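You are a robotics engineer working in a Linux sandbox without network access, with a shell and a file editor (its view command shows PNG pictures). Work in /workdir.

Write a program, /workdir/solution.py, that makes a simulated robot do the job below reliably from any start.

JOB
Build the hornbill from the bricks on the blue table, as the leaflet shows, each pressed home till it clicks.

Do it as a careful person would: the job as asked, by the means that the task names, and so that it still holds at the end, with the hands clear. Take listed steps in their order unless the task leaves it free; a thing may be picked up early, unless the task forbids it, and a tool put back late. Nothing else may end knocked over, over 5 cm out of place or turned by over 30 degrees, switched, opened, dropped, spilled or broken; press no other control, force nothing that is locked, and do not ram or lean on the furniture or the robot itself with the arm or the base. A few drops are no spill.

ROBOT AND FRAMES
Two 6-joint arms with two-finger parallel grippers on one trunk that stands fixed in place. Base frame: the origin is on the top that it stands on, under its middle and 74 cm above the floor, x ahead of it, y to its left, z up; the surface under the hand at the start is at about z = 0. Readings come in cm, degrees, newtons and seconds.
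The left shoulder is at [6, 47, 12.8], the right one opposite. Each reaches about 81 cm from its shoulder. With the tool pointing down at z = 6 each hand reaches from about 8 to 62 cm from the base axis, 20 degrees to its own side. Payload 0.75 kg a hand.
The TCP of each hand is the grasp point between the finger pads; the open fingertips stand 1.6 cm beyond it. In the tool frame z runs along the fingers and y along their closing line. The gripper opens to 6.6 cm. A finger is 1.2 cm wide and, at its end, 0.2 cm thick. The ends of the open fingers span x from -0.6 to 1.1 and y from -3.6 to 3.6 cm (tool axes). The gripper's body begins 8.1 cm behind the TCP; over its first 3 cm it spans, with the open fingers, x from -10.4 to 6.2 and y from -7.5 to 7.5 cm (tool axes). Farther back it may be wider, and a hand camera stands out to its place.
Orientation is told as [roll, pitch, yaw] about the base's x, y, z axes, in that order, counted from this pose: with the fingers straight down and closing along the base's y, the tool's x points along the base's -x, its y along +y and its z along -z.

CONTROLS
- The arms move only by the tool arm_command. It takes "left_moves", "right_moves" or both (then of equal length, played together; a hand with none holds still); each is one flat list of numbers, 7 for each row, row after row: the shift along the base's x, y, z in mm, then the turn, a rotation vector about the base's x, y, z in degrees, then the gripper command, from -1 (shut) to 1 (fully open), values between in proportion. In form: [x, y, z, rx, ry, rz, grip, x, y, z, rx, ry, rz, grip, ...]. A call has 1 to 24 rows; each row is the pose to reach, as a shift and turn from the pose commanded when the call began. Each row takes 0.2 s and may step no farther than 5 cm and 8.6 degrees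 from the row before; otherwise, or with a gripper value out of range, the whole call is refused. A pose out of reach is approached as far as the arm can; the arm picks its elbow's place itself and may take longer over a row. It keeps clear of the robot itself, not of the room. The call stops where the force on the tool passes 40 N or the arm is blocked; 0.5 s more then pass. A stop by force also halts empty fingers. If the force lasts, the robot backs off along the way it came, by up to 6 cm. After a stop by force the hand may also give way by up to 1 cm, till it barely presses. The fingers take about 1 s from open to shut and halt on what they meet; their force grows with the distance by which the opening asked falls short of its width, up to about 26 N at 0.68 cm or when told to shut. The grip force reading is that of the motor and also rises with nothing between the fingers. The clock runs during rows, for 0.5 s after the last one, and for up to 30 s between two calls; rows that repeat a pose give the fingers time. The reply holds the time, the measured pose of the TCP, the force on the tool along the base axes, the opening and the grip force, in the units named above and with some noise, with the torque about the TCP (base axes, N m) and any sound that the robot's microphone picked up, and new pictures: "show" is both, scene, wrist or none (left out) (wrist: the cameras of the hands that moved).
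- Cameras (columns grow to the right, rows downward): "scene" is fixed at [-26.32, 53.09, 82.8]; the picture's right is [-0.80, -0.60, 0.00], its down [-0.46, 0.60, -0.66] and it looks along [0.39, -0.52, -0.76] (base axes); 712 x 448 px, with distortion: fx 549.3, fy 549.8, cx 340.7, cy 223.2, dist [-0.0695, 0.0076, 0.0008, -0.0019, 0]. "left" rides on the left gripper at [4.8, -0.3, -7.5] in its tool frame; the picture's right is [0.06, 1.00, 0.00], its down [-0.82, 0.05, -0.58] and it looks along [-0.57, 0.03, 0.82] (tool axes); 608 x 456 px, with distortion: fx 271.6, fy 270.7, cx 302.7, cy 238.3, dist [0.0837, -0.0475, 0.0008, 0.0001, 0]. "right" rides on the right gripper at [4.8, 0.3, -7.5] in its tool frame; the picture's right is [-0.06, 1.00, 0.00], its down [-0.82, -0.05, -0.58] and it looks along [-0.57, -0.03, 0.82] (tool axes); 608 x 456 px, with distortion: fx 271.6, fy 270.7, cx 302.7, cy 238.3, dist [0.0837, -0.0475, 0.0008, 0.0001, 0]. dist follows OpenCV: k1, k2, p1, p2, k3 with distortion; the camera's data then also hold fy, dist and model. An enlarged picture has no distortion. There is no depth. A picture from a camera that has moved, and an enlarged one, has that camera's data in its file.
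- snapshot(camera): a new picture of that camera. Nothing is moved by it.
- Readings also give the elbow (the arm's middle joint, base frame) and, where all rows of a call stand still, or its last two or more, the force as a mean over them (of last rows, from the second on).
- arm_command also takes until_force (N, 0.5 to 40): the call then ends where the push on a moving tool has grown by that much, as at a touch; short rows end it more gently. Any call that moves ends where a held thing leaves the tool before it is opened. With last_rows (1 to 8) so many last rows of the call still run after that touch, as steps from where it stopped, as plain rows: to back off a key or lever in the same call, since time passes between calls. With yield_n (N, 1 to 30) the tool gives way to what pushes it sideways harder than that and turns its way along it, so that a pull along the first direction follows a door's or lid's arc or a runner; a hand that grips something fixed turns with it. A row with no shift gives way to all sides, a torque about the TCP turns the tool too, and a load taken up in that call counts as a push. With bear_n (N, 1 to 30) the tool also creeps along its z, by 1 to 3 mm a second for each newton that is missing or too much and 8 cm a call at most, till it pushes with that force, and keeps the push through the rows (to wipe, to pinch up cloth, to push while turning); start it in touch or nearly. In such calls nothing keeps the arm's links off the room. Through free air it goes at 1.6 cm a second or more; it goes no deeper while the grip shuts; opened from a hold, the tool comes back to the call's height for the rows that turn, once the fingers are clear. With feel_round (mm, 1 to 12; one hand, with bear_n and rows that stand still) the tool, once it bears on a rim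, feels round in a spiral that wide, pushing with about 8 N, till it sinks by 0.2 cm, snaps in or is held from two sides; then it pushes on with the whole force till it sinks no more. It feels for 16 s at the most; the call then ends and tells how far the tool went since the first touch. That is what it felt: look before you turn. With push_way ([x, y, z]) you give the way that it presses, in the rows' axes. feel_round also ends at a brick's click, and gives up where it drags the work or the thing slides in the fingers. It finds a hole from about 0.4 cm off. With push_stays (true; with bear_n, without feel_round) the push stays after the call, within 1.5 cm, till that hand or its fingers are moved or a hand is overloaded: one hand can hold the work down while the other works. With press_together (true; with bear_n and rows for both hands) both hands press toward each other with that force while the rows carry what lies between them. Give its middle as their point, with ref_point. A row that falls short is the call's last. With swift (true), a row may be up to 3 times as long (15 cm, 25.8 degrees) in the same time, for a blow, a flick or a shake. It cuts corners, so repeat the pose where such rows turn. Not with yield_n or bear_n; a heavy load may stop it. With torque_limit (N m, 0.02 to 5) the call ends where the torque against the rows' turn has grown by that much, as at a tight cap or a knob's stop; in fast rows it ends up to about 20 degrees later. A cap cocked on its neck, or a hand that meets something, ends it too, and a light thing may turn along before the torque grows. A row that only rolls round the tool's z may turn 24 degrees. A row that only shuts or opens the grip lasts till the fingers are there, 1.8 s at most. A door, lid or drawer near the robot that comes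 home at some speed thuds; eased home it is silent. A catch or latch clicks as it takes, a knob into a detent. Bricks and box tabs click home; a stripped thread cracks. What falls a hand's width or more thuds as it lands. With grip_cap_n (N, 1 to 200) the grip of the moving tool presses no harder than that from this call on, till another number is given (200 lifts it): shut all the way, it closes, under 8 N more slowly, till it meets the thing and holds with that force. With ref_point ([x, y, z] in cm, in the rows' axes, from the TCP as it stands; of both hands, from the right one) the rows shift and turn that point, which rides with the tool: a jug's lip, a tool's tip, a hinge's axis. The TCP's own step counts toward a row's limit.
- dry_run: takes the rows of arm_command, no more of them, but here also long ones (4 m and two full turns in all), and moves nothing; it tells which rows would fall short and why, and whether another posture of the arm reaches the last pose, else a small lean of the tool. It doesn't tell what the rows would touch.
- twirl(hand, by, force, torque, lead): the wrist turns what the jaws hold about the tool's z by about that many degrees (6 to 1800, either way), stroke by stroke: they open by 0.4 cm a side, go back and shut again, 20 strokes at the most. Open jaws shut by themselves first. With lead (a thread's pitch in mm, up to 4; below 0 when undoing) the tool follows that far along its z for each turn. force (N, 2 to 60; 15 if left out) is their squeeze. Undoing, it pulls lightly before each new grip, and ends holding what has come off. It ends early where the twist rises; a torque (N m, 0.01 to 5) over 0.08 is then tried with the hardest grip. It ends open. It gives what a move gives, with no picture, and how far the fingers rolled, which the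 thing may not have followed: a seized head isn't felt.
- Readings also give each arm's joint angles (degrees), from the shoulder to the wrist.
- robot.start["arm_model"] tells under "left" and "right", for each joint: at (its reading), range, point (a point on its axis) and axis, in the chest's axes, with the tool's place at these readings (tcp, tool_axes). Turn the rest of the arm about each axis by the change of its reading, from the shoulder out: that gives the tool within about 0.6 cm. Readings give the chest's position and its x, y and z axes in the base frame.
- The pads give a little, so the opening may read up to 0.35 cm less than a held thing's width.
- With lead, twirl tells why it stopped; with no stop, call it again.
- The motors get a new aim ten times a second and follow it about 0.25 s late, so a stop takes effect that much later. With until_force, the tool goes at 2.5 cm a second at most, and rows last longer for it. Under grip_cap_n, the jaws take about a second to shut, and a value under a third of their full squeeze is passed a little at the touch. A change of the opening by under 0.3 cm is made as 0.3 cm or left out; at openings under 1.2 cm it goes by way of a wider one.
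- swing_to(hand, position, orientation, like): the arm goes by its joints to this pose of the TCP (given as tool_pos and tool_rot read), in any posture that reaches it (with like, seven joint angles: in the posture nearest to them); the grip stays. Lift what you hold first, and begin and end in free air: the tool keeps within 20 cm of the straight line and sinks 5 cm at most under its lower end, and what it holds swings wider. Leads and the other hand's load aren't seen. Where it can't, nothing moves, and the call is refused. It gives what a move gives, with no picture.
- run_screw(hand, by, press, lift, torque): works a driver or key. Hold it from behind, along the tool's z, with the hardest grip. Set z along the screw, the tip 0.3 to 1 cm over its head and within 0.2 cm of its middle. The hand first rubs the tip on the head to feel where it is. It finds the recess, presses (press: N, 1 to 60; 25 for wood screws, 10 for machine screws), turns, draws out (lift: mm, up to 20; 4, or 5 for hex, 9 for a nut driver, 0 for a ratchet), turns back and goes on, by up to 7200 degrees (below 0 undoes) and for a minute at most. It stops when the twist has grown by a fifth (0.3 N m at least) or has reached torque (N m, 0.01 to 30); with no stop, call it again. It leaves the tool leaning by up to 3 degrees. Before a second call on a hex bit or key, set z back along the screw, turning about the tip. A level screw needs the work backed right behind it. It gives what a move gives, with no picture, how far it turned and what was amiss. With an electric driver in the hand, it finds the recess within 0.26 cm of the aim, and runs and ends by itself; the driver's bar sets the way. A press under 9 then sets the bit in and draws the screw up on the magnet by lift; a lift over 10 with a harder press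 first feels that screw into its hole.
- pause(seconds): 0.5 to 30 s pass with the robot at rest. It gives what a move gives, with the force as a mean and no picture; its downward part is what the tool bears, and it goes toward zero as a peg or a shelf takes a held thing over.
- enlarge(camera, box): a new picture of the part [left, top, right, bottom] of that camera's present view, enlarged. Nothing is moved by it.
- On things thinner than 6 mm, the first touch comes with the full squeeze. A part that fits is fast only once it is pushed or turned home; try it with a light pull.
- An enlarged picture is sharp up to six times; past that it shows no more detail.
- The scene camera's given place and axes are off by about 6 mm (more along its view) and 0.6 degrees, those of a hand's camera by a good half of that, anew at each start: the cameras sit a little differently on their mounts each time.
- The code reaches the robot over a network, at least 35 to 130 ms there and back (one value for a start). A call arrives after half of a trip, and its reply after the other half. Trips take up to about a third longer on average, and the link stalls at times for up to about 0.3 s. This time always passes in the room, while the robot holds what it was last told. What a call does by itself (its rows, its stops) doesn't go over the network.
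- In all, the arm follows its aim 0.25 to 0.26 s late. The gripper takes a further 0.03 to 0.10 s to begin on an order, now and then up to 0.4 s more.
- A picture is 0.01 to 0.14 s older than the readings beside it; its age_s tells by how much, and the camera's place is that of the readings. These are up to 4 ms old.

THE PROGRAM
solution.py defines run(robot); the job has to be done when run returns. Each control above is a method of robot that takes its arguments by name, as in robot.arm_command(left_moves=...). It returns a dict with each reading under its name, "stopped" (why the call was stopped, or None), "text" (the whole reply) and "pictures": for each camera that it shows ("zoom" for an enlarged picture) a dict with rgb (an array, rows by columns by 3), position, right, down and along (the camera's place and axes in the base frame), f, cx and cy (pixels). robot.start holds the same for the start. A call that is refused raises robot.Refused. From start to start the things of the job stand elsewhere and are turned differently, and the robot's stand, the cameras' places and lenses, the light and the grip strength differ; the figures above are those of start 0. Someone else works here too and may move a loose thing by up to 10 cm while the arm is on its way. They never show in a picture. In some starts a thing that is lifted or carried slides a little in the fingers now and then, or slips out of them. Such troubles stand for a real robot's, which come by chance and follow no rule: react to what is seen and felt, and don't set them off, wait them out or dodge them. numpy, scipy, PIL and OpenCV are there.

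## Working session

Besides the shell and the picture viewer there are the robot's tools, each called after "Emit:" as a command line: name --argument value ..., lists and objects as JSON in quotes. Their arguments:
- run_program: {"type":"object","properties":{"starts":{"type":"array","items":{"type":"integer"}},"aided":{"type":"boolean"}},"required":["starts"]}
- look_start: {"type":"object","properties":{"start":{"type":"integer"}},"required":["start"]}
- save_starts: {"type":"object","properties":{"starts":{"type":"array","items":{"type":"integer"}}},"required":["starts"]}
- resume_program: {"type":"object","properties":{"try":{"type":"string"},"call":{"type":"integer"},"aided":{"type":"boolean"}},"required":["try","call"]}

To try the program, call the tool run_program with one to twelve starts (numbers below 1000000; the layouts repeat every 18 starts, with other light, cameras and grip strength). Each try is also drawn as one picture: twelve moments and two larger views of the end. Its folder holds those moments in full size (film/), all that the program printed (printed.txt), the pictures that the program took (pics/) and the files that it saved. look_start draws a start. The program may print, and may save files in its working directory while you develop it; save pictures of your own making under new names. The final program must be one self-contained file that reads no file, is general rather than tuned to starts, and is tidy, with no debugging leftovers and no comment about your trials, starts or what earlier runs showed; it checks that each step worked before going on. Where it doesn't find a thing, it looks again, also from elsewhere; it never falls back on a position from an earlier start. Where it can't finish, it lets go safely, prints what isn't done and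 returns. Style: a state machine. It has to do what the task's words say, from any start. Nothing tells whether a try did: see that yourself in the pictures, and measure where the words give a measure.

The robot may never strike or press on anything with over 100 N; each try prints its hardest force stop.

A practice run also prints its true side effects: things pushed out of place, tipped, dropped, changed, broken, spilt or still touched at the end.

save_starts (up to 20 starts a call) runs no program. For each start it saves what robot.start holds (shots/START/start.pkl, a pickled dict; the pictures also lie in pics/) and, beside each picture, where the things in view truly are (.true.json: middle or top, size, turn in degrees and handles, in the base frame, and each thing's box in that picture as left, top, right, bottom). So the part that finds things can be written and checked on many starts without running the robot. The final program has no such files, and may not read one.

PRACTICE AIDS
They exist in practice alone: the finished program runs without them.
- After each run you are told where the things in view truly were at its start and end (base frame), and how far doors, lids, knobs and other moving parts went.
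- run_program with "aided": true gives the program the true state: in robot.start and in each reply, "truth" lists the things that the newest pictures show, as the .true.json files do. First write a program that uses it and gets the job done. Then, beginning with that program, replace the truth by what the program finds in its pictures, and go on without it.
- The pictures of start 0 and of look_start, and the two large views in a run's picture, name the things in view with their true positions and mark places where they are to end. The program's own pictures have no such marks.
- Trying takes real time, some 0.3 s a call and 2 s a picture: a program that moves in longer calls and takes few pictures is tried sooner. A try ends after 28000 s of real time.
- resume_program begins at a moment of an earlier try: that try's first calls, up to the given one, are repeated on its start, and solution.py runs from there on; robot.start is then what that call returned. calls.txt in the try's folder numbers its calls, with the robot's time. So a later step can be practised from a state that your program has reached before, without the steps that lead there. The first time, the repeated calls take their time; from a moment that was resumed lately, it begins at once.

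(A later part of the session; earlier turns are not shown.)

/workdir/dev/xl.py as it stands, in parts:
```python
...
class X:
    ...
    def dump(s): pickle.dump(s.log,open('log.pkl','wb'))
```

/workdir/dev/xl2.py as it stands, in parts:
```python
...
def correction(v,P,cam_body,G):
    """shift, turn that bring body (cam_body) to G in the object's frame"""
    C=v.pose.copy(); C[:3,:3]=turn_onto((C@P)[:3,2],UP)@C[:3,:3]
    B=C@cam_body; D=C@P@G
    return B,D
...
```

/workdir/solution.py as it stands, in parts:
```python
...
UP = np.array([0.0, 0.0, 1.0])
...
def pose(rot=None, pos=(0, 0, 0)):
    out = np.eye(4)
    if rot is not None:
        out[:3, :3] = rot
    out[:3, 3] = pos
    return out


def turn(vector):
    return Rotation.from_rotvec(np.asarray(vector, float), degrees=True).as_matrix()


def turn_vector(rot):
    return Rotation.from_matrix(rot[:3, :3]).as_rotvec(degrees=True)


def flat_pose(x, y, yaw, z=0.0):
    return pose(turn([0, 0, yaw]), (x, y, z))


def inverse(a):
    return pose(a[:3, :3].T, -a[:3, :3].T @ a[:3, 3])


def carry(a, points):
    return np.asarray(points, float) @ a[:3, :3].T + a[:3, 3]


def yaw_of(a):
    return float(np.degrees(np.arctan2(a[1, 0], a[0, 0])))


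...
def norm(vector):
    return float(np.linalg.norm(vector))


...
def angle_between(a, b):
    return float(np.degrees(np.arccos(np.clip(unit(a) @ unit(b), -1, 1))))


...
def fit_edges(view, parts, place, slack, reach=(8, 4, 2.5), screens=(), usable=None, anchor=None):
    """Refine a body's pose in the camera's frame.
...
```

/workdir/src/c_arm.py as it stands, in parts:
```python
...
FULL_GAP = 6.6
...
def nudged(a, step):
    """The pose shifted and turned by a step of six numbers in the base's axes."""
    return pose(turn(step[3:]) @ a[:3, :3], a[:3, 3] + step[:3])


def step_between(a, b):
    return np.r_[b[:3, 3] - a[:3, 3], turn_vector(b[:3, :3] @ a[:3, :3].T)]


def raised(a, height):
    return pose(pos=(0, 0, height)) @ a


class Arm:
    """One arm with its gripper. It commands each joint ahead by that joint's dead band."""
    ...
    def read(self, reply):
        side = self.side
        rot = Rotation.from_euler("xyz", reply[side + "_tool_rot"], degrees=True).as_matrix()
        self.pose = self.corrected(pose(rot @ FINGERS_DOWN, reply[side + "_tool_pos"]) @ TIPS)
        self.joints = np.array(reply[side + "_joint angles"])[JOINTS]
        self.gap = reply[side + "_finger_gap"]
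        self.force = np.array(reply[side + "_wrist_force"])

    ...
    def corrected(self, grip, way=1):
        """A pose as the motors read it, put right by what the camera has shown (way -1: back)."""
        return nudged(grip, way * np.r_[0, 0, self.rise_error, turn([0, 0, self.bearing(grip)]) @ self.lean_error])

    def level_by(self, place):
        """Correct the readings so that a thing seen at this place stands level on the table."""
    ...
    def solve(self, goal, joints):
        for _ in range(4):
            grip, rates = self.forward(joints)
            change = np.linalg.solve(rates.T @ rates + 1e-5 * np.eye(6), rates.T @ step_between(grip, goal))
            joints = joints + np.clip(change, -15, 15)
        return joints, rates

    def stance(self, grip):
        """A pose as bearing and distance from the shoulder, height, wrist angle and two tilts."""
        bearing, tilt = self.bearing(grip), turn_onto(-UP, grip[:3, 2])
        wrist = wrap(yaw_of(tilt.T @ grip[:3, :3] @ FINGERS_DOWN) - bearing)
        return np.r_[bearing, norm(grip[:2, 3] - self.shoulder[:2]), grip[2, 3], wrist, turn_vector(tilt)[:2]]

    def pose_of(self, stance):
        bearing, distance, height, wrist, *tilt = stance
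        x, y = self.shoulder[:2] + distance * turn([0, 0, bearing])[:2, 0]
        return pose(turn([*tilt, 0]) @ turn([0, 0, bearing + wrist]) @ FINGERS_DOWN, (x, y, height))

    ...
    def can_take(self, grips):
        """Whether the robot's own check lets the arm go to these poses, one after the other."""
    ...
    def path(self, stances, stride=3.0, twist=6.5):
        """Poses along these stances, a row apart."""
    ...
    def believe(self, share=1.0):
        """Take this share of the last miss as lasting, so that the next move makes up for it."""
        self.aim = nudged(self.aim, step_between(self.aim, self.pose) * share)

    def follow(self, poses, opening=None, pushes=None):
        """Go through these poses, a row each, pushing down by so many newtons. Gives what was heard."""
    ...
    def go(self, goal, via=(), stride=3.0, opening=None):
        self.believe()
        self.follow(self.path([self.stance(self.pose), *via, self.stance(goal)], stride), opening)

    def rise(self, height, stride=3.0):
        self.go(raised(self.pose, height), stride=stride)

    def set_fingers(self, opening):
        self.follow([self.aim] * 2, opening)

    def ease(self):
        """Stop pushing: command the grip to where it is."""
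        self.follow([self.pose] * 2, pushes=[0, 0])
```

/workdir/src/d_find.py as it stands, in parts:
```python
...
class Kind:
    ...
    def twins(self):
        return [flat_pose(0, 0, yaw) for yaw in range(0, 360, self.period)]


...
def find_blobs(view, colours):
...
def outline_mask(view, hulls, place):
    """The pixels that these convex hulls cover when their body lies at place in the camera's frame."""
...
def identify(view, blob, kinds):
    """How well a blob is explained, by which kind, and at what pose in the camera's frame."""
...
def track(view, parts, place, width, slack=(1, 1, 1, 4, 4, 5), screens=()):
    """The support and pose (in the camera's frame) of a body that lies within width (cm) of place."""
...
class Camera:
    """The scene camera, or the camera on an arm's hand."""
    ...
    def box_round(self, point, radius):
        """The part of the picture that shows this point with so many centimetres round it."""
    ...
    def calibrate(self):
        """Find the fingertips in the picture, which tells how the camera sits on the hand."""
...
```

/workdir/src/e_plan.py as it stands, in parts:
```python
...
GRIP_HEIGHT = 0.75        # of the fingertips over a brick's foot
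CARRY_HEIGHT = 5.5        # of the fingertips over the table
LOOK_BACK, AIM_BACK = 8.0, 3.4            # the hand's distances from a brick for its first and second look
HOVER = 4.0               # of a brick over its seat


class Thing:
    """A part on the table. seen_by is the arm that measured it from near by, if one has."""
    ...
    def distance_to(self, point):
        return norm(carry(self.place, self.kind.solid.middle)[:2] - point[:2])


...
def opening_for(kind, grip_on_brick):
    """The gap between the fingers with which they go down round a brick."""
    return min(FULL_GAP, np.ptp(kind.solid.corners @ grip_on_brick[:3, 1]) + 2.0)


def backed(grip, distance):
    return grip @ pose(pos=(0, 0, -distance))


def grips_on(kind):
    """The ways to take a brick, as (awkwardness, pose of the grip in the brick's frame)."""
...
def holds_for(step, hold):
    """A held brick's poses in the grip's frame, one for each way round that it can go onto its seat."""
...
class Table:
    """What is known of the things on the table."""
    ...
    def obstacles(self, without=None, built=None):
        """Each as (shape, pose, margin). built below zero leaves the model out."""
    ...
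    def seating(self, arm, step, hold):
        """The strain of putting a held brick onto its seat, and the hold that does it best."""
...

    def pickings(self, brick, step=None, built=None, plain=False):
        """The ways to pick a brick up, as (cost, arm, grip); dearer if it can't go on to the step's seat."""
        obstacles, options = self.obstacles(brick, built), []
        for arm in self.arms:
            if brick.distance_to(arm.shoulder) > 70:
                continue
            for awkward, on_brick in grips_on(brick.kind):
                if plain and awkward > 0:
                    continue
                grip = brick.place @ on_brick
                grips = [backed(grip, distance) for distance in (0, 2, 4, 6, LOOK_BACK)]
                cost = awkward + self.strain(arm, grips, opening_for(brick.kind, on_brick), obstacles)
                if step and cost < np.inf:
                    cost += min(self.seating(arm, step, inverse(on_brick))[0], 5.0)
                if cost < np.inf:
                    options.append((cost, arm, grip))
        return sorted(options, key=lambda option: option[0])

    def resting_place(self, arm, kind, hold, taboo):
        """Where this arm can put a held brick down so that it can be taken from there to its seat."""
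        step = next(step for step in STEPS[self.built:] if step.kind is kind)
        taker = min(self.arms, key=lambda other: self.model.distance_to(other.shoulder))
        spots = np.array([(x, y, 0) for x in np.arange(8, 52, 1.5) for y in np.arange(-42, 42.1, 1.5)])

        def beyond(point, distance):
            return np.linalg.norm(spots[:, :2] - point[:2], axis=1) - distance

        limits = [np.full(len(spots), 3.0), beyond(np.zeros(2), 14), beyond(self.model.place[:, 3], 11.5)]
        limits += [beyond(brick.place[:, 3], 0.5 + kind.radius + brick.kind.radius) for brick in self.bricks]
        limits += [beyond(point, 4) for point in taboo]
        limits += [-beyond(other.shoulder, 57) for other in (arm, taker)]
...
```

```bash
cd /workdir; python - <<'E'
p='/workdir/src/e_plan.py'; s=open(p).read()
s=s.replace('''    def pickings(self''','''    def easiest_seating(self, step):
        """The least strain with which a step can be done at all, and the arm for it."""
        holds = [inverse(on_brick) for awkward, on_brick in grips_on(step.kind) if not awkward]
        return min(((self.seating(arm, step, hold)[0], arm) for arm in self.arms for hold in holds), key=lambda o: o[0])

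    def pickings(self''')
s=s.replace('''        obstacles, options = self.obstacles(brick, built), []
''','''        obstacles, options = self.obstacles(brick, built), []
        least = self.easiest_seating(step)[0] if step else 0
''').replace("cost += min(self.seating(arm, step, inverse(on_brick))[0], 5.0)","cost += min(DETOUR, self.seating(arm, step, inverse(on_brick))[0] - least)")
s=s.replace("        taker = min(self.arms, key=lambda other: self.model.distance_to(other.shoulder))\n","        taker = self.easiest_seating(step)[1]\n")
s=s.replace("HOVER = 4.0               # of a brick over its seat\n","HOVER = 4.0               # of a brick over its seat\nDETOUR = 4.0              # the strain that is worth putting a brick down to take it anew\n")
open(p,'w').write(s)
p='/workdir/src/c_arm.py'; s=open(p).read()
s+='''
    def stroke(self, goal, away, depth):
        """Back off, come down onto the goal with every joint on the move, and go on down by depth.

        Joints that all arrive from a known side stop much more exactly than after a small correction.
        """
        rates = self.solve(self.corrected(goal, -1), self.joints)[1]
        down = np.linalg.solve(rates, np.r_[-1.2 * UP, 0, 0, 0])
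        change = down + np.linalg.solve(rates, np.r_[-away, 0, 0, 0])
        way = np.sign(np.where(np.abs(change) > 0.15, change, down))
        way[0] = np.sign(change[0]) if abs(change[0]) > 0.15 else 1
        way[3] = np.sign(rates[:3, 0] @ rates[:3, 3]) * way[0]
        way[5] = 1
        back = -rates @ (way * np.maximum(np.abs(change), (0.4, 0.35, 0.35, 0.4, 0.35, 0.8)))
        start = nudged(goal, back)
        poses = [raised(self.aim, 0.6)] if self.aim[2, 3] < goal[2, 3] + 0.6 else []
        poses += self.path([self.stance((poses or [self.aim])[0]), self.stance(start)], 1.2) + [start]
        poses += [nudged(goal, back * share) for share in (0.78, 0.58, 0.4, 0.25, 0.13, 0.05, 0)]
        poses += [raised(goal, -depth * share) for share in (0.33, 0.67, 1) if depth]
        return self.follow(poses)
'''
open(p,'w').write(s)
E
cat > src/f_job.py <<'E'


# ----------------------------------------------------------------------------
# The job, as a state machine: each state is a method that returns the next one
# ----------------------------------------------------------------------------

COLOURS = ("brown", "white", "black", "yellow", "red")
STATIONS = [(45, 22, 0), (70, 38, 0), (25, 38, 0), (95, 30, 160), (0, 22, 0), (45, 30, 160), (48, 46, 0), (0, 38, 0)]
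STUD_TOP = 0.40           # a brick's height over its seat when it stands on the studs
MOST_STATES, MOST_HALTS, MOST_STROKES = 400, 25, 14


def pair_up(blobs, things, limit=6.0):
    """Which blob shows which known thing: the nearest pairs first, each used once."""
    pairs = sorted(((thing.distance_to(blob.point), i, j) for i, blob in enumerate(blobs)
                    for j, thing in enumerate(things) if thing.kind.colour == blob.colour))
    found = {}
    for distance, i, j in pairs:
        if distance < limit and things[j] not in found and blobs[i] not in found.values():
            found[things[j]] = blobs[i]
    return found


def nearest_twin(kind, place, like):
    return min((place @ twin for twin in kind.twins()), key=lambda twin: norm(turn_vector(inverse(like) @ twin)))


class Builder:
    def __init__(self, robot):
        self.arms = [Arm(robot, side) for side in ("left", "right")]
        self.eyes = {arm: Camera(robot, arm.side, arm) for arm in self.arms}
        self.scene = Camera(robot, "scene")
        self.table = Table(self.arms)
        self.arm = self.arms[0]            # the arm at work; the other one is parked
        self.brick, self.grip = None, None     # the brick in question, and where to grip it
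        self.hold = None                   # that brick's pose in the grip's frame while it is held
        self.miss = None                   # its pose in the frame of its seat
        self.mirages, self.taboo = [], []  # things that a close look didn't bear out; spots not to use
        self.halts, self.trouble = 0, "it took too many tries"

    def run(self):
        state = self.prepare
        for _ in range(MOST_STATES):
            note("state", state.__name__, self.arm.side, self.table.built)  # dev
            try:
                state = state()
            except Halted as halt:
                note("HALT", halt)  # dev
                self.halts, self.trouble = self.halts + 1, str(halt).strip()
                state = self.recover if self.halts < MOST_HALTS else None
            if state is None:
                break
            if self.hold is not None and self.arm.gap < 2.0:
                state = self.dropped
        self.leave()

    @property
    def step(self):
        return STEPS[self.table.built]

    # -- Moving ---------------------------------------------------------------

    def travel(self, goal, opening=None):
        load = () if self.hold is None else carry(self.hold, self.brick.kind.solid.corners)
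        self.arm.go(goal, self.table.way(self.arm, goal, load), opening=opening)

    @staticmethod
    def station(arm, inward, distance, wrist=0, height=28):
        return arm.pose_of((-np.sign(arm.shoulder[1]) * inward, distance, height, wrist, 0, 0))

    def park(self):
        spot = self.station(self.arm, -40, 21)
        if norm(spot[:3, 3] - self.arm.pose[:3, 3]) > 3:
            self.travel(spot)

    def work_with(self, arm):
        if arm is not self.arm:
            self.park()
            self.arm = arm

    # -- Looking --------------------------------------------------------------

    def look(self, camera, box=None, for_model=False):
        """A new picture without the held brick and, unless it is wanted, without the model."""
        view = camera.look(box)
        if self.hold is not None and camera.arm is self.arm:
            view.valid &= ~outline_mask(view, [self.brick.kind.hull], camera.mount @ self.hold)
        if self.table.built and self.table.model and not for_model:
            view.valid &= ~outline_mask(view, self.table.model.kind.covers, inverse(view.pose) @ self.table.model.place)
        return view

    def examine(self, camera, blob, view=None):
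        """The kind and place of what a blob shows, from an enlarged picture; None if it is no part."""
        is_model = blob.colour == "green"
        if view is None or not blob.whole:
            view = self.look(camera, camera.box_round(blob.point, 10.0 if is_model else 5.5), is_model)
            blobs = [other for other in find_blobs(view, [blob.colour]) if norm(other.point - blob.point) < 4]
            if not blobs:
                return None
            blob = min(blobs, key=lambda other: norm(other.point - blob.point))
        kinds = [MODELS[self.table.built]] if is_model else [kind for kind in BRICKS if kind.colour == blob.colour]
        score, kind, place = identify(view, blob, kinds)
        note("seen", camera.name, kind.name, score, (view.pose @ place)[:3, 3], yaw_of(view.pose @ place), angle_between((view.pose @ place)[:3, 2], UP))  # dev
        return (kind, view.pose @ place) if score > 0.45 else None

    def take_stock(self, camera):
        """Add to what is known all that this camera shows."""
        table, view = self.table, self.look(camera)
        for colours in (["green"] * (table.model is None), COLOURS):
            blobs = find_blobs(view, colours)
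            known = pair_up(blobs, table.bricks).values()
            for blob in blobs:
                if blob in known or pair_up([blob], self.mirages, 2.0) or (blob.colour == "green" and table.model):
                    continue
                found = self.examine(camera, blob)
                if found:
                    eye, middle = view.pose[:3, 3], carry(found[1], found[0].solid.middle)
                    spot = eye + (middle - eye) * (eye[2] - found[0].solid.middle[2]) / (eye[2] - middle[2])
                    thing = Thing(found[0], flat_pose(*spot[:2], yaw_of(found[1])), camera if camera.arm is None else None)
                    if blob.colour == "green":
                        table.model = thing
                    elif not table.model or table.model.distance_to(spot) > 4.5:
                        table.bricks.append(thing)

    def is_all_found(self):
        colours = [brick.kind.colour for brick in self.table.bricks + [self.brick] * (self.hold is not None)]
        needed = [step.kind.colour for step in STEPS[self.table.built:]]
        return self.table.model and all(colours.count(colour) >= needed.count(colour) for colour in needed)

    def locate(self, thing):
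        """Find a thing with the hand's camera, where it is thought to be or near by, and measure it."""
        camera, is_model = self.eyes[self.arm], thing is self.table.model
        for box in (camera.box_round(thing.place[:3, 3], thing.kind.radius + 3.5), None):
            view = self.look(camera, box, is_model)
            blobs = find_blobs(view, [thing.kind.colour])
            pairs = pair_up(blobs, [thing] if is_model else self.table.bricks)
            strange = [blob for blob in blobs if blob not in pairs.values()]
            for blob in [pairs[thing]] if thing in pairs else strange:
                found = self.examine(camera, blob, view if box else None)
                if found:
                    self.learn(thing, *found)
                    return True
        return False

    def learn(self, thing, kind, place):
        """Take over a close look's result; it also tells how far off the arm and the scene camera are."""
        arm, table = self.arm, self.table
        in_grip = inverse(arm.pose) @ nearest_twin(kind, place, thing.place)
        arm.level_by(place)
        place = arm.pose @ in_grip
        shift = step_between(thing.place, place)
        note("learn", kind.name, shift[[0, 1, 5]], "lean", arm.lean_error, arm.rise_error)  # dev
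        if thing.seen_by is self.scene and norm(shift[:2]) < 3.5 and abs(shift[5]) < 8:
            move = pose(pos=(*shift[:2], 0))
            self.scene.first.pose = move @ self.scene.first.pose
            table.leaflet = None if table.leaflet is None else move @ table.leaflet
            for other in table.bricks + [table.model]:
                if other and other.seen_by is self.scene:
                    other.place = move @ other.place
        thing.kind, thing.place, thing.seen_by = kind, place, arm
        if thing is not table.model:
            table.bricks = [other for other in table.bricks if other is thing
                            or other.kind.colour != kind.colour or other.distance_to(place[:3, 3]) > 2.5]

    def sight(self, thing, view, width, screens=()):
        """A thing's place by a close picture, if it is still within width of where it was."""
        support, place = track(view, thing.kind.parts, inverse(view.pose) @ thing.place, width, screens=screens)
        note("  sight", support, step_between(thing.place, view.pose @ place))  # dev
        return view.pose @ place if support > 0.55 else None

    def measure_hold(self, view):
        """Find the held brick between the fingers; it may have slid or turned there."""
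        mount, results = self.eyes[self.arm].mount, []
        for pitch in (0, -15, 15, -30, 30):
            guess = mount @ pose(turn([0, pitch, 0])) @ self.hold
            results.append(track(view, self.brick.kind.parts, guess, 0.7, (0.6, 0.6, 0.6, 6, 6, 6)))
            if results[-1][0] > 0.7:
                break
        support, place = max(results, key=lambda result: result[0])
        note("  hold", support, step_between(self.hold, inverse(mount) @ place), inverse(inverse(mount) @ place)[:3, 3])  # dev
        if support > 0.5:
            self.hold = inverse(mount) @ place
        return support > 0.5

    def measure_miss(self, width):
        """See in one picture both the held brick and the model, and so the brick's pose over its seat."""
        camera, model = self.eyes[self.arm], self.table.model
        view = camera.look(camera.WORK_BOX)
        if not self.measure_hold(view):
            return False
        place = self.sight(model, view, width, [(self.brick.kind.solid, camera.mount @ self.hold)])
        if place is None or norm(place[:2, 3] - model.place[:2, 3]) > max(width, 0.8):
            return False
        model.place = place
        self.miss = inverse(place @ self.step.seat) @ self.arm.pose @ self.hold
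        note("  MISS", 10 * self.miss[:3, 3], turn_vector(self.miss), "F", self.arm.force)  # dev
        return True

    # -- The states -----------------------------------------------------------

    def prepare(self):
        """Draw both arms back, set up their cameras and find the leaflet."""
        for arm in self.arms:
            bearing, distance, height, wrist = arm.stance(arm.pose)[:4]
            arm.go(self.station(arm, -40, 21), [np.array([bearing, min(distance, 38), max(height, 24), wrist, 0, 0]),
                                                np.array([bearing, 24, 28, 0, 0, 0])], opening=FULL_GAP)
        for arm in self.arms:
            self.arm = arm
            for inward in (0, 30):
                if self.eyes[arm].calibrate():
                    break
                arm.go(self.station(arm, inward, 24))
            self.park()
        self.find_leaflet(self.scene)
        return self.survey

    def find_leaflet(self, camera):
        view = camera.look()
        if camera is self.scene:           # the first picture fills in what the dark arms hide now
            first, now = (cv2.GaussianBlur(each.rgb.mean(2), (0, 0), 1.5) for each in (camera.first, view))
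            view.rgb = np.where((first > 1.6 * now)[..., None], camera.first.rgb, view.rgb)
        score, place = find_leaflet(view)
        note("leaflet", score, place[:2, 3], yaw_of(place))  # dev
        if score > 2.4:
            self.table.leaflet = place

    def survey(self):
        """Look for what is missing: with the scene camera, then with the hands from place to place."""
        self.park()
        self.take_stock(self.scene)
        arms = [self.arm] + [arm for arm in self.arms if arm is not self.arm and self.hold is None]
        for arm, station in ((arm, station) for half in (STATIONS[:3], STATIONS[3:]) for arm in arms for station in half):
            if self.is_all_found():
                return self.choose
            spot = self.station(arm, *station, height=24)
            if self.table.strain(arm, [spot], FULL_GAP, self.table.obstacles()) < 1:
                self.work_with(arm)
                self.travel(spot)
                for camera in (self.scene, self.eyes[arm]):
                    if self.table.leaflet is None:
                        self.find_leaflet(camera)
                    self.take_stock(camera)
        if self.table.model and (self.hold is not None or self.candidates()):
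            return self.choose
        self.trouble = f"the {self.step.kind.name if self.table.model else 'base plate'} wasn't found"
        return None

    def candidates(self):
        """The bricks for the next step or, failing that, those that a close look may show to be."""
        kind, bricks = self.step.kind, self.table.bricks
        return [brick for brick in bricks if brick.kind is kind] or \
               [brick for brick in bricks if brick.kind.colour == kind.colour and brick.seen_by not in self.arms]

    def choose(self):
        """Decide which brick to take next, with which arm, and how."""
        table = self.table
        if table.built == len(STEPS):
            return None
        if self.hold is not None:
            return self.deliver
        wanted = self.candidates()
        if not wanted or not table.model:
            table.bricks = [brick for brick in table.bricks if brick.kind.colour != self.step.kind.colour]
            return self.survey

        def least_cost(brick, built):
            return min([cost for cost, _, _ in table.pickings(brick, built=built)] + [99])

        near = [brick for brick in table.bricks if brick not in wanted and brick.distance_to(table.model.place[:, 3]) < 17]
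        walled_in = [brick for brick in near if least_cost(brick, table.built + 1) > max(3, least_cost(brick, table.built) + 2)]
        in_the_way = [brick for brick in table.bricks if brick not in wanted
                      and min(brick.distance_to(other.place[:, 3]) for other in wanted) < 7]
        for bricks in (walled_in, wanted, in_the_way):
            options = [(cost + 0.3 * (arm is not self.arm) + 0.5 * (arm is not brick.seen_by), brick, arm, grip)
                       for brick in bricks
                       for cost, arm, grip in table.pickings(brick, self.step if brick.kind is self.step.kind else None)]
            for cost, brick, arm, grip in sorted(options, key=lambda option: option[0])[:60]:
                here, there = arm.stance(arm.pose), arm.stance(grip)
                legs = [here, *(np.r_[end[0], 30, 16, end[3:]] for end in (here, there)), arm.stance(backed(grip, LOOK_BACK)), there]
                if arm.can_take(arm.path(legs, 15, 60)):
                    note("plan", brick.kind.name, arm.side, cost, there, "WALLED" * (bricks is walled_in), "INWAY" * (bricks is in_the_way))  # dev
                    self.work_with(arm)
                    self.brick, self.grip = brick, grip
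                    return self.grasp if brick.seen_by is arm else self.approach
        self.trouble = f"the {self.step.kind.name} can't be reached"
        return None

    def approach(self):
        """Go over the brick and see where exactly it is."""
        brick = self.brick
        self.travel(backed(self.grip, LOOK_BACK), opening_for(brick.kind, inverse(brick.place) @ self.grip))
        if self.locate(brick):
            return self.choose
        self.table.bricks.remove(brick)
        self.mirages.append(brick)
        return self.survey

    def grasp(self):
        """Go down round the brick by sight, shut the fingers and lift it."""
        arm, brick, camera = self.arm, self.brick, self.eyes[self.arm]
        on_brick = inverse(brick.place) @ self.grip
        self.travel(backed(self.grip, AIM_BACK), opening_for(brick.kind, on_brick))
        for attempt in range(4):
            place = self.sight(brick, camera.look(camera.WORK_BOX), 1.5)
            if place is None or norm(turn_vector(inverse(brick.place) @ place)) > 12:
                brick.seen_by = None
                arm.go(backed(arm.pose, 3))
                return self.choose
            self.learn(brick, brick.kind, place)
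            goal = brick.place @ on_brick
            off = carry(inverse(goal), arm.pose[:3, 3])
            note("  off", off)  # dev
            if norm(off * (1, 0.5, 1)) < 0.15 + 0.05 * attempt:
                break
            arm.go(goal, [arm.stance(backed(goal, max(-off[2], 0)))] * int(norm(off[:2]) > 0.4), stride=0.7)
        arm.set_fingers(0)
        width = np.ptp(brick.kind.solid.corners @ on_brick[:3, 1])
        note("  gap", arm.gap)  # dev
        if not width - 0.5 < arm.gap < width + 0.3:
            arm.set_fingers(opening_for(brick.kind, on_brick))
            arm.go(backed(arm.pose, 4))
            brick.seen_by = None
            return self.choose
        self.hold = inverse(arm.pose) @ brick.place
        self.table.bricks.remove(brick)
        arm.rise(CARRY_HEIGHT - arm.pose[2, 3], stride=1.5)
        self.measure_hold(camera.look(camera.WORK_BOX))
        return self.deliver

    def deliver(self):
        """Decide whether the held brick goes onto its seat, or first back onto the table."""
        table = self.table
        if not table.model:
            return self.survey
        if self.brick.kind is self.step.kind:
            strain, hold = table.seating(self.arm, self.step, self.hold)
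            if strain < table.easiest_seating(self.step)[0] + DETOUR + 0.5:
                self.hold = hold
                return self.fit_on if table.model.seen_by is self.arm else self.view_model
        return self.put_down

    def put_down(self):
        """Put the held brick down where it can be taken well."""
        arm, brick = self.arm, self.brick
        place = self.table.resting_place(arm, brick.kind, self.hold, self.taboo)
        if place is None:
            self.trouble = f"there is no room to put the {brick.kind.name} down"
            return None
        self.travel(raised(place @ inverse(self.hold), CARRY_HEIGHT - GRIP_HEIGHT))
        self.lower(place)
        return self.choose

    def lower(self, place):
        """Go down till the table bears the held brick, let go of it and draw back."""
        arm, brick, camera = self.arm, self.brick, self.eyes[self.arm]
        self.measure_hold(camera.look(camera.WORK_BOX))
        grip = place @ inverse(self.hold)
        arm.go(raised(grip, 1.2), stride=1.2)
        arm.believe()
        for depth in (0.3, 0.8, 1.3, 1.8):
            arm.follow(arm.path([arm.stance(arm.aim), arm.stance(raised(grip, -depth))], 0.4))
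            note("  down", arm.pose[2, 3] - arm.aim[2, 3], arm.force)  # dev
            if arm.pose[2, 3] - arm.aim[2, 3] > 0.3:
                break
        arm.ease()
        brick.place, brick.seen_by = arm.pose @ self.hold, arm
        brick.place = flat_pose(*brick.place[:2, 3], yaw_of(brick.place))
        self.table.bricks.append(brick)
        opening, self.hold = opening_for(brick.kind, inverse(self.hold)), None
        arm.set_fingers(opening)
        arm.go(backed(arm.pose, 5), stride=1.5)

    def view_model(self):
        """Look at the whole model from beside its seat, where the held brick doesn't hide it."""
        arm, table = self.arm, self.table
        grip = table.model.place @ self.step.seat @ inverse(self.hold)
        spots = [(0.3 * abs(side - np.copysign(7.5, side)) + 0.3 * (12.5 - height),
                  raised(grip, max(height - grip[2, 3], HOVER + 1)) @ pose(pos=(0, side, 0)))
                 for side in (-7.5, 7.5, -5, 5) for height in (12.5, 10)]
        costs = [cost + table.strain(arm, [spot], 3.2, table.obstacles()) + 0.02 * norm(spot[:3, 3] - arm.pose[:3, 3])
                 for cost, spot in spots]
        self.travel(spots[np.argmin(costs)][1])
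        if self.locate(table.model):
            return self.deliver
        table.model = None
        return self.survey

    def fit_on(self):
        """Bring the brick over its seat and set it onto the studs, stroke by stroke, by sight."""
        arm, model, step = self.arm, self.table.model, self.step

        def grip_for(along, height):
            return model.place @ step.seat @ pose(pos=(along * step.beside, 0, height)) @ inverse(self.hold)

        if norm(arm.pose[:3, 3] - grip_for(0, 0)[:3, 3]) > 1.5:
            self.travel(grip_for(0.6, HOVER))
        landed = False
        for stroke in range(MOST_STROKES):
            if not self.measure_miss(1.5 if stroke == 0 else 0.8):
                break
            aside, height = norm(self.miss[:2, 3]), self.miss[2, 3]
            if stroke == 0 and height > 2:
                self.learn(model, model.kind, model.place)
            if height < STUD_TOP - 0.05 and aside < 0.15:
                return self.press
            if not list(holds_for(step, self.hold)):
                break
            on_studs = height < STUD_TOP + 0.06
            share = 0.6 if landed and aside < 0.3 else 1.0
            arm.believe(np.array([share, share, 0 if on_studs else 1, share, share, share]))
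            away = model.place[:3, :3] @ step.seat[:3, 0] * 0.4 * step.beside
            landed = height < 2
            if landed:
                arm.stroke(grip_for(0, STUD_TOP + 0.1), away, 0.35)
            else:
                arm.stroke(grip_for(0.25, STUD_TOP + 0.5), away, 0)
        arm.rise(max(0.5, grip_for(0, HOVER)[2, 3] - arm.pose[2, 3]), stride=1.2)
        model.seen_by = None
        return self.deliver

    def press(self):
        """Press the brick straight down, harder and harder, till it clicks."""
        arm, force, heard = self.arm, 0.0, ""
        home = raised(arm.pose, -self.miss[2, 3])
        try:
            for most in (10, 15, 20, 25, 29, 32, 35):
                heard = arm.follow([home] * 3, pushes=list(np.linspace(force, most, 4)[1:]))
                force = most
                note("  push", most, arm.force, arm.pose[2, 3] - home[2, 3], heard)  # dev
                if "click" in heard:
                    break
            arm.ease()
        except Halted as halt:
            note("  HALT", halt)  # dev
            heard = str(halt)
        self.measure_miss(0.8)  # dev
        return self.release

    def release(self):
        """Let go, draw back, and see that the brick sits home."""
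        arm, table, step, camera = self.arm, self.table, self.step, self.eyes[self.arm]
        model, brick = table.model, self.brick
        model.place = arm.pose @ self.hold @ inverse(step.seat)
        self.hold = None
        arm.set_fingers(5.0)
        arm.rise(3.2, stride=1.0)
        view = camera.look(camera.WORK_BOX)
        whole = self.sight(Thing(MODELS[table.built + 1], model.place), view, 0.7)
        if whole is not None:
            seat = inverse(view.pose) @ whole @ step.seat
            place, support = fit_edges(view, brick.kind.parts, seat, (0.1, 0.1, 0.3, 1, 1, 1), (8, 5, 3, 2))
            rest = fit_edges(view, model.kind.parts, inverse(view.pose) @ whole, (0.3, 0.3, 0.3, 1, 1, 1), (6, 3, 2),
                             [(brick.kind.solid, place)])[0]
            miss = inverse(rest @ step.seat) @ place
            note("  HOME", support.mean(), 10 * miss[:3, 3], turn_vector(miss))  # dev
            table.built += 1
            model.kind, model.place = MODELS[table.built], whole
            return self.choose
        self.trouble = "lost"
        return None

    def dropped(self):
        """The brick has left the fingers: open them and look for it."""
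        self.hold = None
        self.arm.set_fingers(5.2)
        self.arm.rise(max(2.0, 9 - self.arm.pose[2, 3]))
        return self.survey

    def recover(self):
        """After a move that ended early, get clear and decide anew."""
        self.arm.set_fingers(self.arm.opening)
        if self.hold is None:
            self.arm.rise(3)
            if self.brick:
                self.brick.seen_by = None
        return self.choose

    def leave(self):
        """Put down what is held, take the hands away and tell how it stands."""
        try:
            if self.hold is not None:
                place = self.table.model and self.table.resting_place(self.arm, self.brick.kind, self.hold, [])
                if place is not None:
                    self.travel(raised(place @ inverse(self.hold), CARRY_HEIGHT - GRIP_HEIGHT))
                    self.lower(place)
            self.park()
        except Halted as halt:
            print("The hand couldn't get clear:", halt)
        if self.table.built == len(STEPS):
            print("The hornbill is built.")
        else:
            print(f"Not done: {self.trouble}. Still to go on:", ", ".join(step.kind.name for step in STEPS[self.table.built:]))


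def run(robot):
    Builder(robot).run()
E
cat > dev/head.py <<'E'

# ---- dev only
import pickle as _pk, traceback as _tb, time as _time
_LOG=[]; _CALLS=[]; _T0=_time.time()
def note(*a):
    def f(x):
        if isinstance(x,np.ndarray): return '['+' '.join(f'{v:.2f}' for v in x.ravel())+']'
        if isinstance(x,(float,np.floating)): return f'{x:.2f}'
        return str(x)
    _LOG.append(f'{len(_CALLS):4d} '+' '.join(f(x) for x in a))
class _Rec:
    def __init__(s,r): s.r=r; s.start=r.start; s.Refused=r.Refused
    def __getattr__(s,n):
        def call(**k):
            rep=getattr(s.r,n)(**k); c=dict(rep); c['pictures']={p:{a:b for a,b in d.items() if a!='rgb'} for p,d in rep.get('pictures',{}).items()}
            _CALLS.append((n,k,c))
            if n=='arm_command':
                e=[l for l in rep['text'].split('\n') if not l.startswith(('left_','right_','chest','time','stops so','heard: click'))]
                if e: note('   >>',e)
            return rep
        return call
_run=run
def run(robot):
    try: _run(_Rec(robot))
    except Exception: _LOG.append(_tb.format_exc()); print(_tb.format_exc()[-600:])
    finally:
        open('log.txt','w').write('\n'.join(_LOG)+'\n'); _pk.dump((robot.start,_CALLS),open('calls.pkl','wb'))
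        print('real',round(_time.time()-_T0),'cpu',round(_time.process_time()),'strokes',sum('MISS' in l for l in _LOG),'halts',sum('HALT' in l for l in _LOG))
E
cat > build.sh <<'E'
#!/bin/bash
# ./build.sh [final]
cd /workdir
if [ "$1" = final ]; then cat src/*.py | grep -v '# dev$' > solution.py; else cat src/*.py dev/head.py > solution.py; fi
python -c "import ast;ast.parse(open('solution.py').read())"; wc -l solution.py
E
chmod +x build.sh; ./build.sh; python -m pyflakes solution.py 2>&1 | head
```

```text
1544 solution.py
python3.13: No module named pyflakes
```

Emit:
run_program --starts '[0]'

```text
start 0: the program ran to its end; ended at 130 s after 107 calls; force stops 0; side effects: none; picture: runs/017_start0/film.png
truly, at the start (base frame, cm): green base plate middle [28.7, -2.1, 0.5], turned -145.0 degrees; brown two-by-four brick middle [38.6, -30.2, 1.2], turned -21.0 degrees; white two-by-two sloped brick middle [1.9, -10.5, 1.2], turned -38.0 degrees; white two-by-three brick middle [12.4, -9.3, 1.2], turned -148.0 degrees; black two-by-two sloped brick middle [9.3, 9.8, 1.2], turned -13.0 degrees; black two-by-two brick middle [2.1, 28.0, 1.2], turned 93.0 degrees; black two-by-two sloped brick middle [20.7, 30.6, 1.2], turned 0.0 degrees; black two-by-two brick middle [22.6, -25.5, 1.2], turned 52.0 degrees; yellow two-by-three sloped brick middle [28.3, 13.9, 1.2], turned -34.0 degrees; red two-by-two sloped brick middle [17.3, 1.5, 1.2], turned -65.0 degrees; leaflet middle [55.6, -4.7, 13.3], turned -90.0 degrees
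truly, at the end (base frame, cm): green base plate middle [29.4, -1.4, 0.5], turned -144.0 degrees; brown two-by-four brick middle [29.4, -1.4, 1.8], turned -144.0 degrees; white two-by-two sloped brick middle [25.6, -4.3, 1.8], turned -144.0 degrees; white two-by-three brick middle [12.4, -9.3, 1.2], turned -148.0 degrees; black two-by-two sloped brick middle [9.3, 9.8, 1.2], turned -13.0 degrees; black two-by-two brick middle [2.1, 28.0, 1.2], turned 93.0 degrees; black two-by-two brick middle [22.6, -25.5, 1.2], turned 52.0 degrees; yellow two-by-three sloped brick middle [28.3, 13.9, 1.2], turned -34.0 degrees; red two-by-two sloped brick middle [17.3, 1.5, 1.2], turned -65.0 degrees
Not done: lost. Still to go on: white 2x2 slope, white 2x3 brick, black 2x2 slope, black 2x2 brick, black 2x2 slope, black 2x2 brick, yellow 2x3 slope, red 2x2 slope
real 139 cpu 12 strokes 12 halts 0
```

```bash
cd /workdir && cat runs/017_start0/log.txt | tail -80 && ls runs/017_start0/pics | tail -20 && wc -l src/*.py
```

```text
  61   push 20 [-0.50 0.70 19.30] 0.28 
  62    >> ["right joints allow a turn about the tool's z of: [140.0, -200.0]"]
  62   push 25 [2.40 4.30 23.70] -0.01 click
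  63    >> ["right joints allow a turn about the tool's z of: [140.0, -200.0]"]
  64   hold 0.82 [-0.00 0.00 -0.01 -0.22 -0.23 0.03] [0.02 0.00 0.69]
  64   sight 0.85 [0.00 -0.04 0.01 0.02 -0.03 0.45]
  64   MISS [0.18 -0.05 -0.07] [-0.04 -0.41 0.09] F [-0.80 2.10 -0.50]
  64 state release right 0
  65    >> ["right joints allow a turn about the tool's z of: [140.0, -200.0]"]
  66    >> ["right joints allow a turn about the tool's z of: [150.0, -200.0]"]
  67   sight 0.84 [0.01 0.06 -0.03 -0.06 0.16 -0.12]
  67   HOME 0.85 [0.08 -0.03 -0.17] [-0.00 -0.22 0.16]
  67 state choose right 1
  68 plan white 2x2 slope right 1.31 [96.38 35.76 0.75 -133.58 0.00 0.00]  
  68 state approach right 1
  70    >> ["right joints allow a turn about the tool's z of: [30.0, -140.0]"]
  71 seen right white 2x2 slope 0.81 [2.47 -10.63 -0.03] -37.02 0.37
  71 learn white 2x2 slope [0.32 0.88 0.18] lean [1.02 -1.21 0.00] 0.26
  71 state choose right 1
  72 plan white 2x2 slope right 0.98 [95.74 36.60 0.75 -132.76 0.00 0.00]  
  72 state grasp right 1
  74    >> ["right joints allow a turn about the tool's z of: [40.0, -120.0]"]
  75   sight 0.84 [0.06 -0.10 0.03 0.03 -0.24 0.06]
  75 learn white 2x2 slope [0.05 -0.10 0.06] lean [1.26 -1.20 0.00] 0.23
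  75   off [-0.19 -0.03 -3.26]
  76    >> ["right joints allow a turn about the tool's z of: [40.0, -120.0]"]
  77   sight 0.85 [0.01 -0.02 -0.03 0.01 -0.08 0.17]
  77 learn white 2x2 slope [0.01 -0.02 0.17] lean [1.34 -1.20 0.00] 0.25
  77   off [-0.03 0.06 0.00]
  78    >> ["right joints allow a turn about the tool's z of: [40.0, -120.0]"]
  78   gap 3.06
  79    >> ["right joints allow a turn about the tool's z of: [40.0, -130.0]"]
  80   hold 0.79 [-0.01 -0.08 0.08 0.36 0.17 0.50] [-0.12 0.02 0.73]
  80 state deliver right 1
  80 state fit_on right 1
  82    >> ["right joints allow a turn about the tool's z of: [160.0, -180.0]"]
  83    >> ["right joints allow a turn about the tool's z of: [310.0, -30.0]"]
  84    >> ["right joints allow a turn about the tool's z of: [320.0, -20.0]"]
  85   hold 0.76 [0.03 0.01 -0.07 -0.31 -0.14 0.14] [-0.09 0.01 0.66]
  85   sight 0.84 [-0.14 -0.04 0.11 -0.06 0.14 0.07]
  85   MISS [6.62 1.67 30.41] [2.85 -0.89 -0.09] F [-2.90 -5.10 -0.10]
  85 learn green base plate [-0.00 -0.02 0.00] lean [1.24 -0.95 0.00] 0.18
  86    >> ["right joints allow a turn about the tool's z of: [320.0, -20.0]"]
  87   hold 0.75 [0.00 0.00 -0.01 -0.11 -0.09 -0.01] [-0.09 0.00 0.65]
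  87   sight 0.81 [0.21 0.27 -0.03 0.14 0.09 0.03]
  87   MISS [-0.86 -1.74 19.04] [-0.15 1.23 -0.99] F [-3.60 -5.90 5.50]
  88    >> ["right joints allow a turn about the tool's z of: [320.0, -20.0]"]
  89   hold 0.69 [-0.01 -0.01 -0.01 0.22 -0.20 0.00] [-0.09 0.01 0.64]
  89   sight 0.83 [0.19 0.21 0.03 -0.03 -0.05 -0.16]
  89   MISS [2.62 0.99 4.32] [-0.44 0.12 -0.11] F [-0.10 0.10 15.50]
  90    >> ["right joints allow a turn about the tool's z of: [320.0, -20.0]"]
  91   hold 0.67 [-0.00 0.00 0.00 -0.05 -0.10 0.06] [-0.09 0.01 0.64]
  91   sight 0.83 [0.19 0.13 -0.00 -0.08 0.00 0.01]
  91   MISS [1.96 -0.03 4.28] [0.04 -0.12 -0.07] F [-0.70 0.60 14.10]
  92    >> ["right joints allow a turn about the tool's z of: [320.0, -20.0]"]
  93   hold 0.65 [0.00 -0.00 -0.00 -0.03 -0.00 -0.00] [-0.09 0.01 0.64]
  93   sight 0.82 [0.16 0.14 -0.01 0.03 0.01 -0.04]
  93   MISS [2.12 0.31 4.34] [-0.09 0.07 -0.04] F [-0.60 1.00 15.20]
  94    >> ["right joints allow a turn about the tool's z of: [320.0, -20.0]"]
  95   hold 0.65 [0.00 0.00 0.00 0.01 0.02 -0.00] [-0.09 0.01 0.64]
  95   sight 0.83 [0.07 -0.00 -0.00 -0.01 -0.04 0.12]
  95   MISS [0.75 -0.47 4.33] [-0.03 -0.04 -0.15] F [-0.90 1.20 14.50]
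  96    >> ["right joints allow a turn about the tool's z of: [320.0, -20.0]"]
  97   hold 0.63 [0.00 -0.00 -0.01 0.08 -0.05 0.04] [-0.09 0.01 0.64]
  97   sight 0.83 [0.06 0.02 0.01 0.05 0.11 0.12]
  97   MISS [0.05 -0.03 2.97] [-0.01 -0.02 -0.21] F [-0.70 1.20 10.80]
  97 state press right 1
  98    >> ["right joints allow a turn about the tool's z of: [320.0, -20.0]"]
  98   push 10 [0.50 2.90 11.70] 0.02 click
  99    >> ["right joints allow a turn about the tool's z of: [320.0, -20.0]"]
 100   hold 0.62 [-0.63 -0.03 -0.61 1.24 -21.30 0.15] [-0.66 0.04 0.29]
 100   sight 0.80 [-0.12 -0.07 -0.02 -0.05 -0.08 0.50]
 100   MISS [6.35 -0.37 6.52] [-1.46 -21.93 -0.11] F [0.40 1.80 4.20]
 100 state release right 1
 101    >> ["right joints allow a turn about the tool's z of: [320.0, -20.0]"]
 102    >> ["right joints allow a turn about the tool's z of: [320.0, -20.0]"]
 103   sight 0.29 [0.03 -0.02 0.04 -0.53 -2.34 1.56]
 105    >> ["right joints allow a turn about the tool's z of: [250.0, -90.0]"]
 106    >> ["right joints allow a turn about the tool's z of: [170.0, -170.0]"]
 107    >> ["right joints allow a turn about the tool's z of: [170.0, -170.0]"]
090_zoom.json
090_zoom.png
097_zoom.json
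097_zoom.png
099_zoom.json
099_zoom.png
102_zoom.json
102_zoom.png
104_zoom.json
104_zoom.png
107_zoom.json
107_zoom.png
109_zoom.json
109_zoom.png
112_zoom.json
112_zoom.png
115_zoom.json
115_zoom.png
119_zoom.json
119_zoom.png
  139 src/a_geom.py
  154 src/b_fit.py
  202 src/c_arm.py
  300 src/d_find.py
  225 src/e_plan.py
  496 src/f_job.py
 1516 total
```

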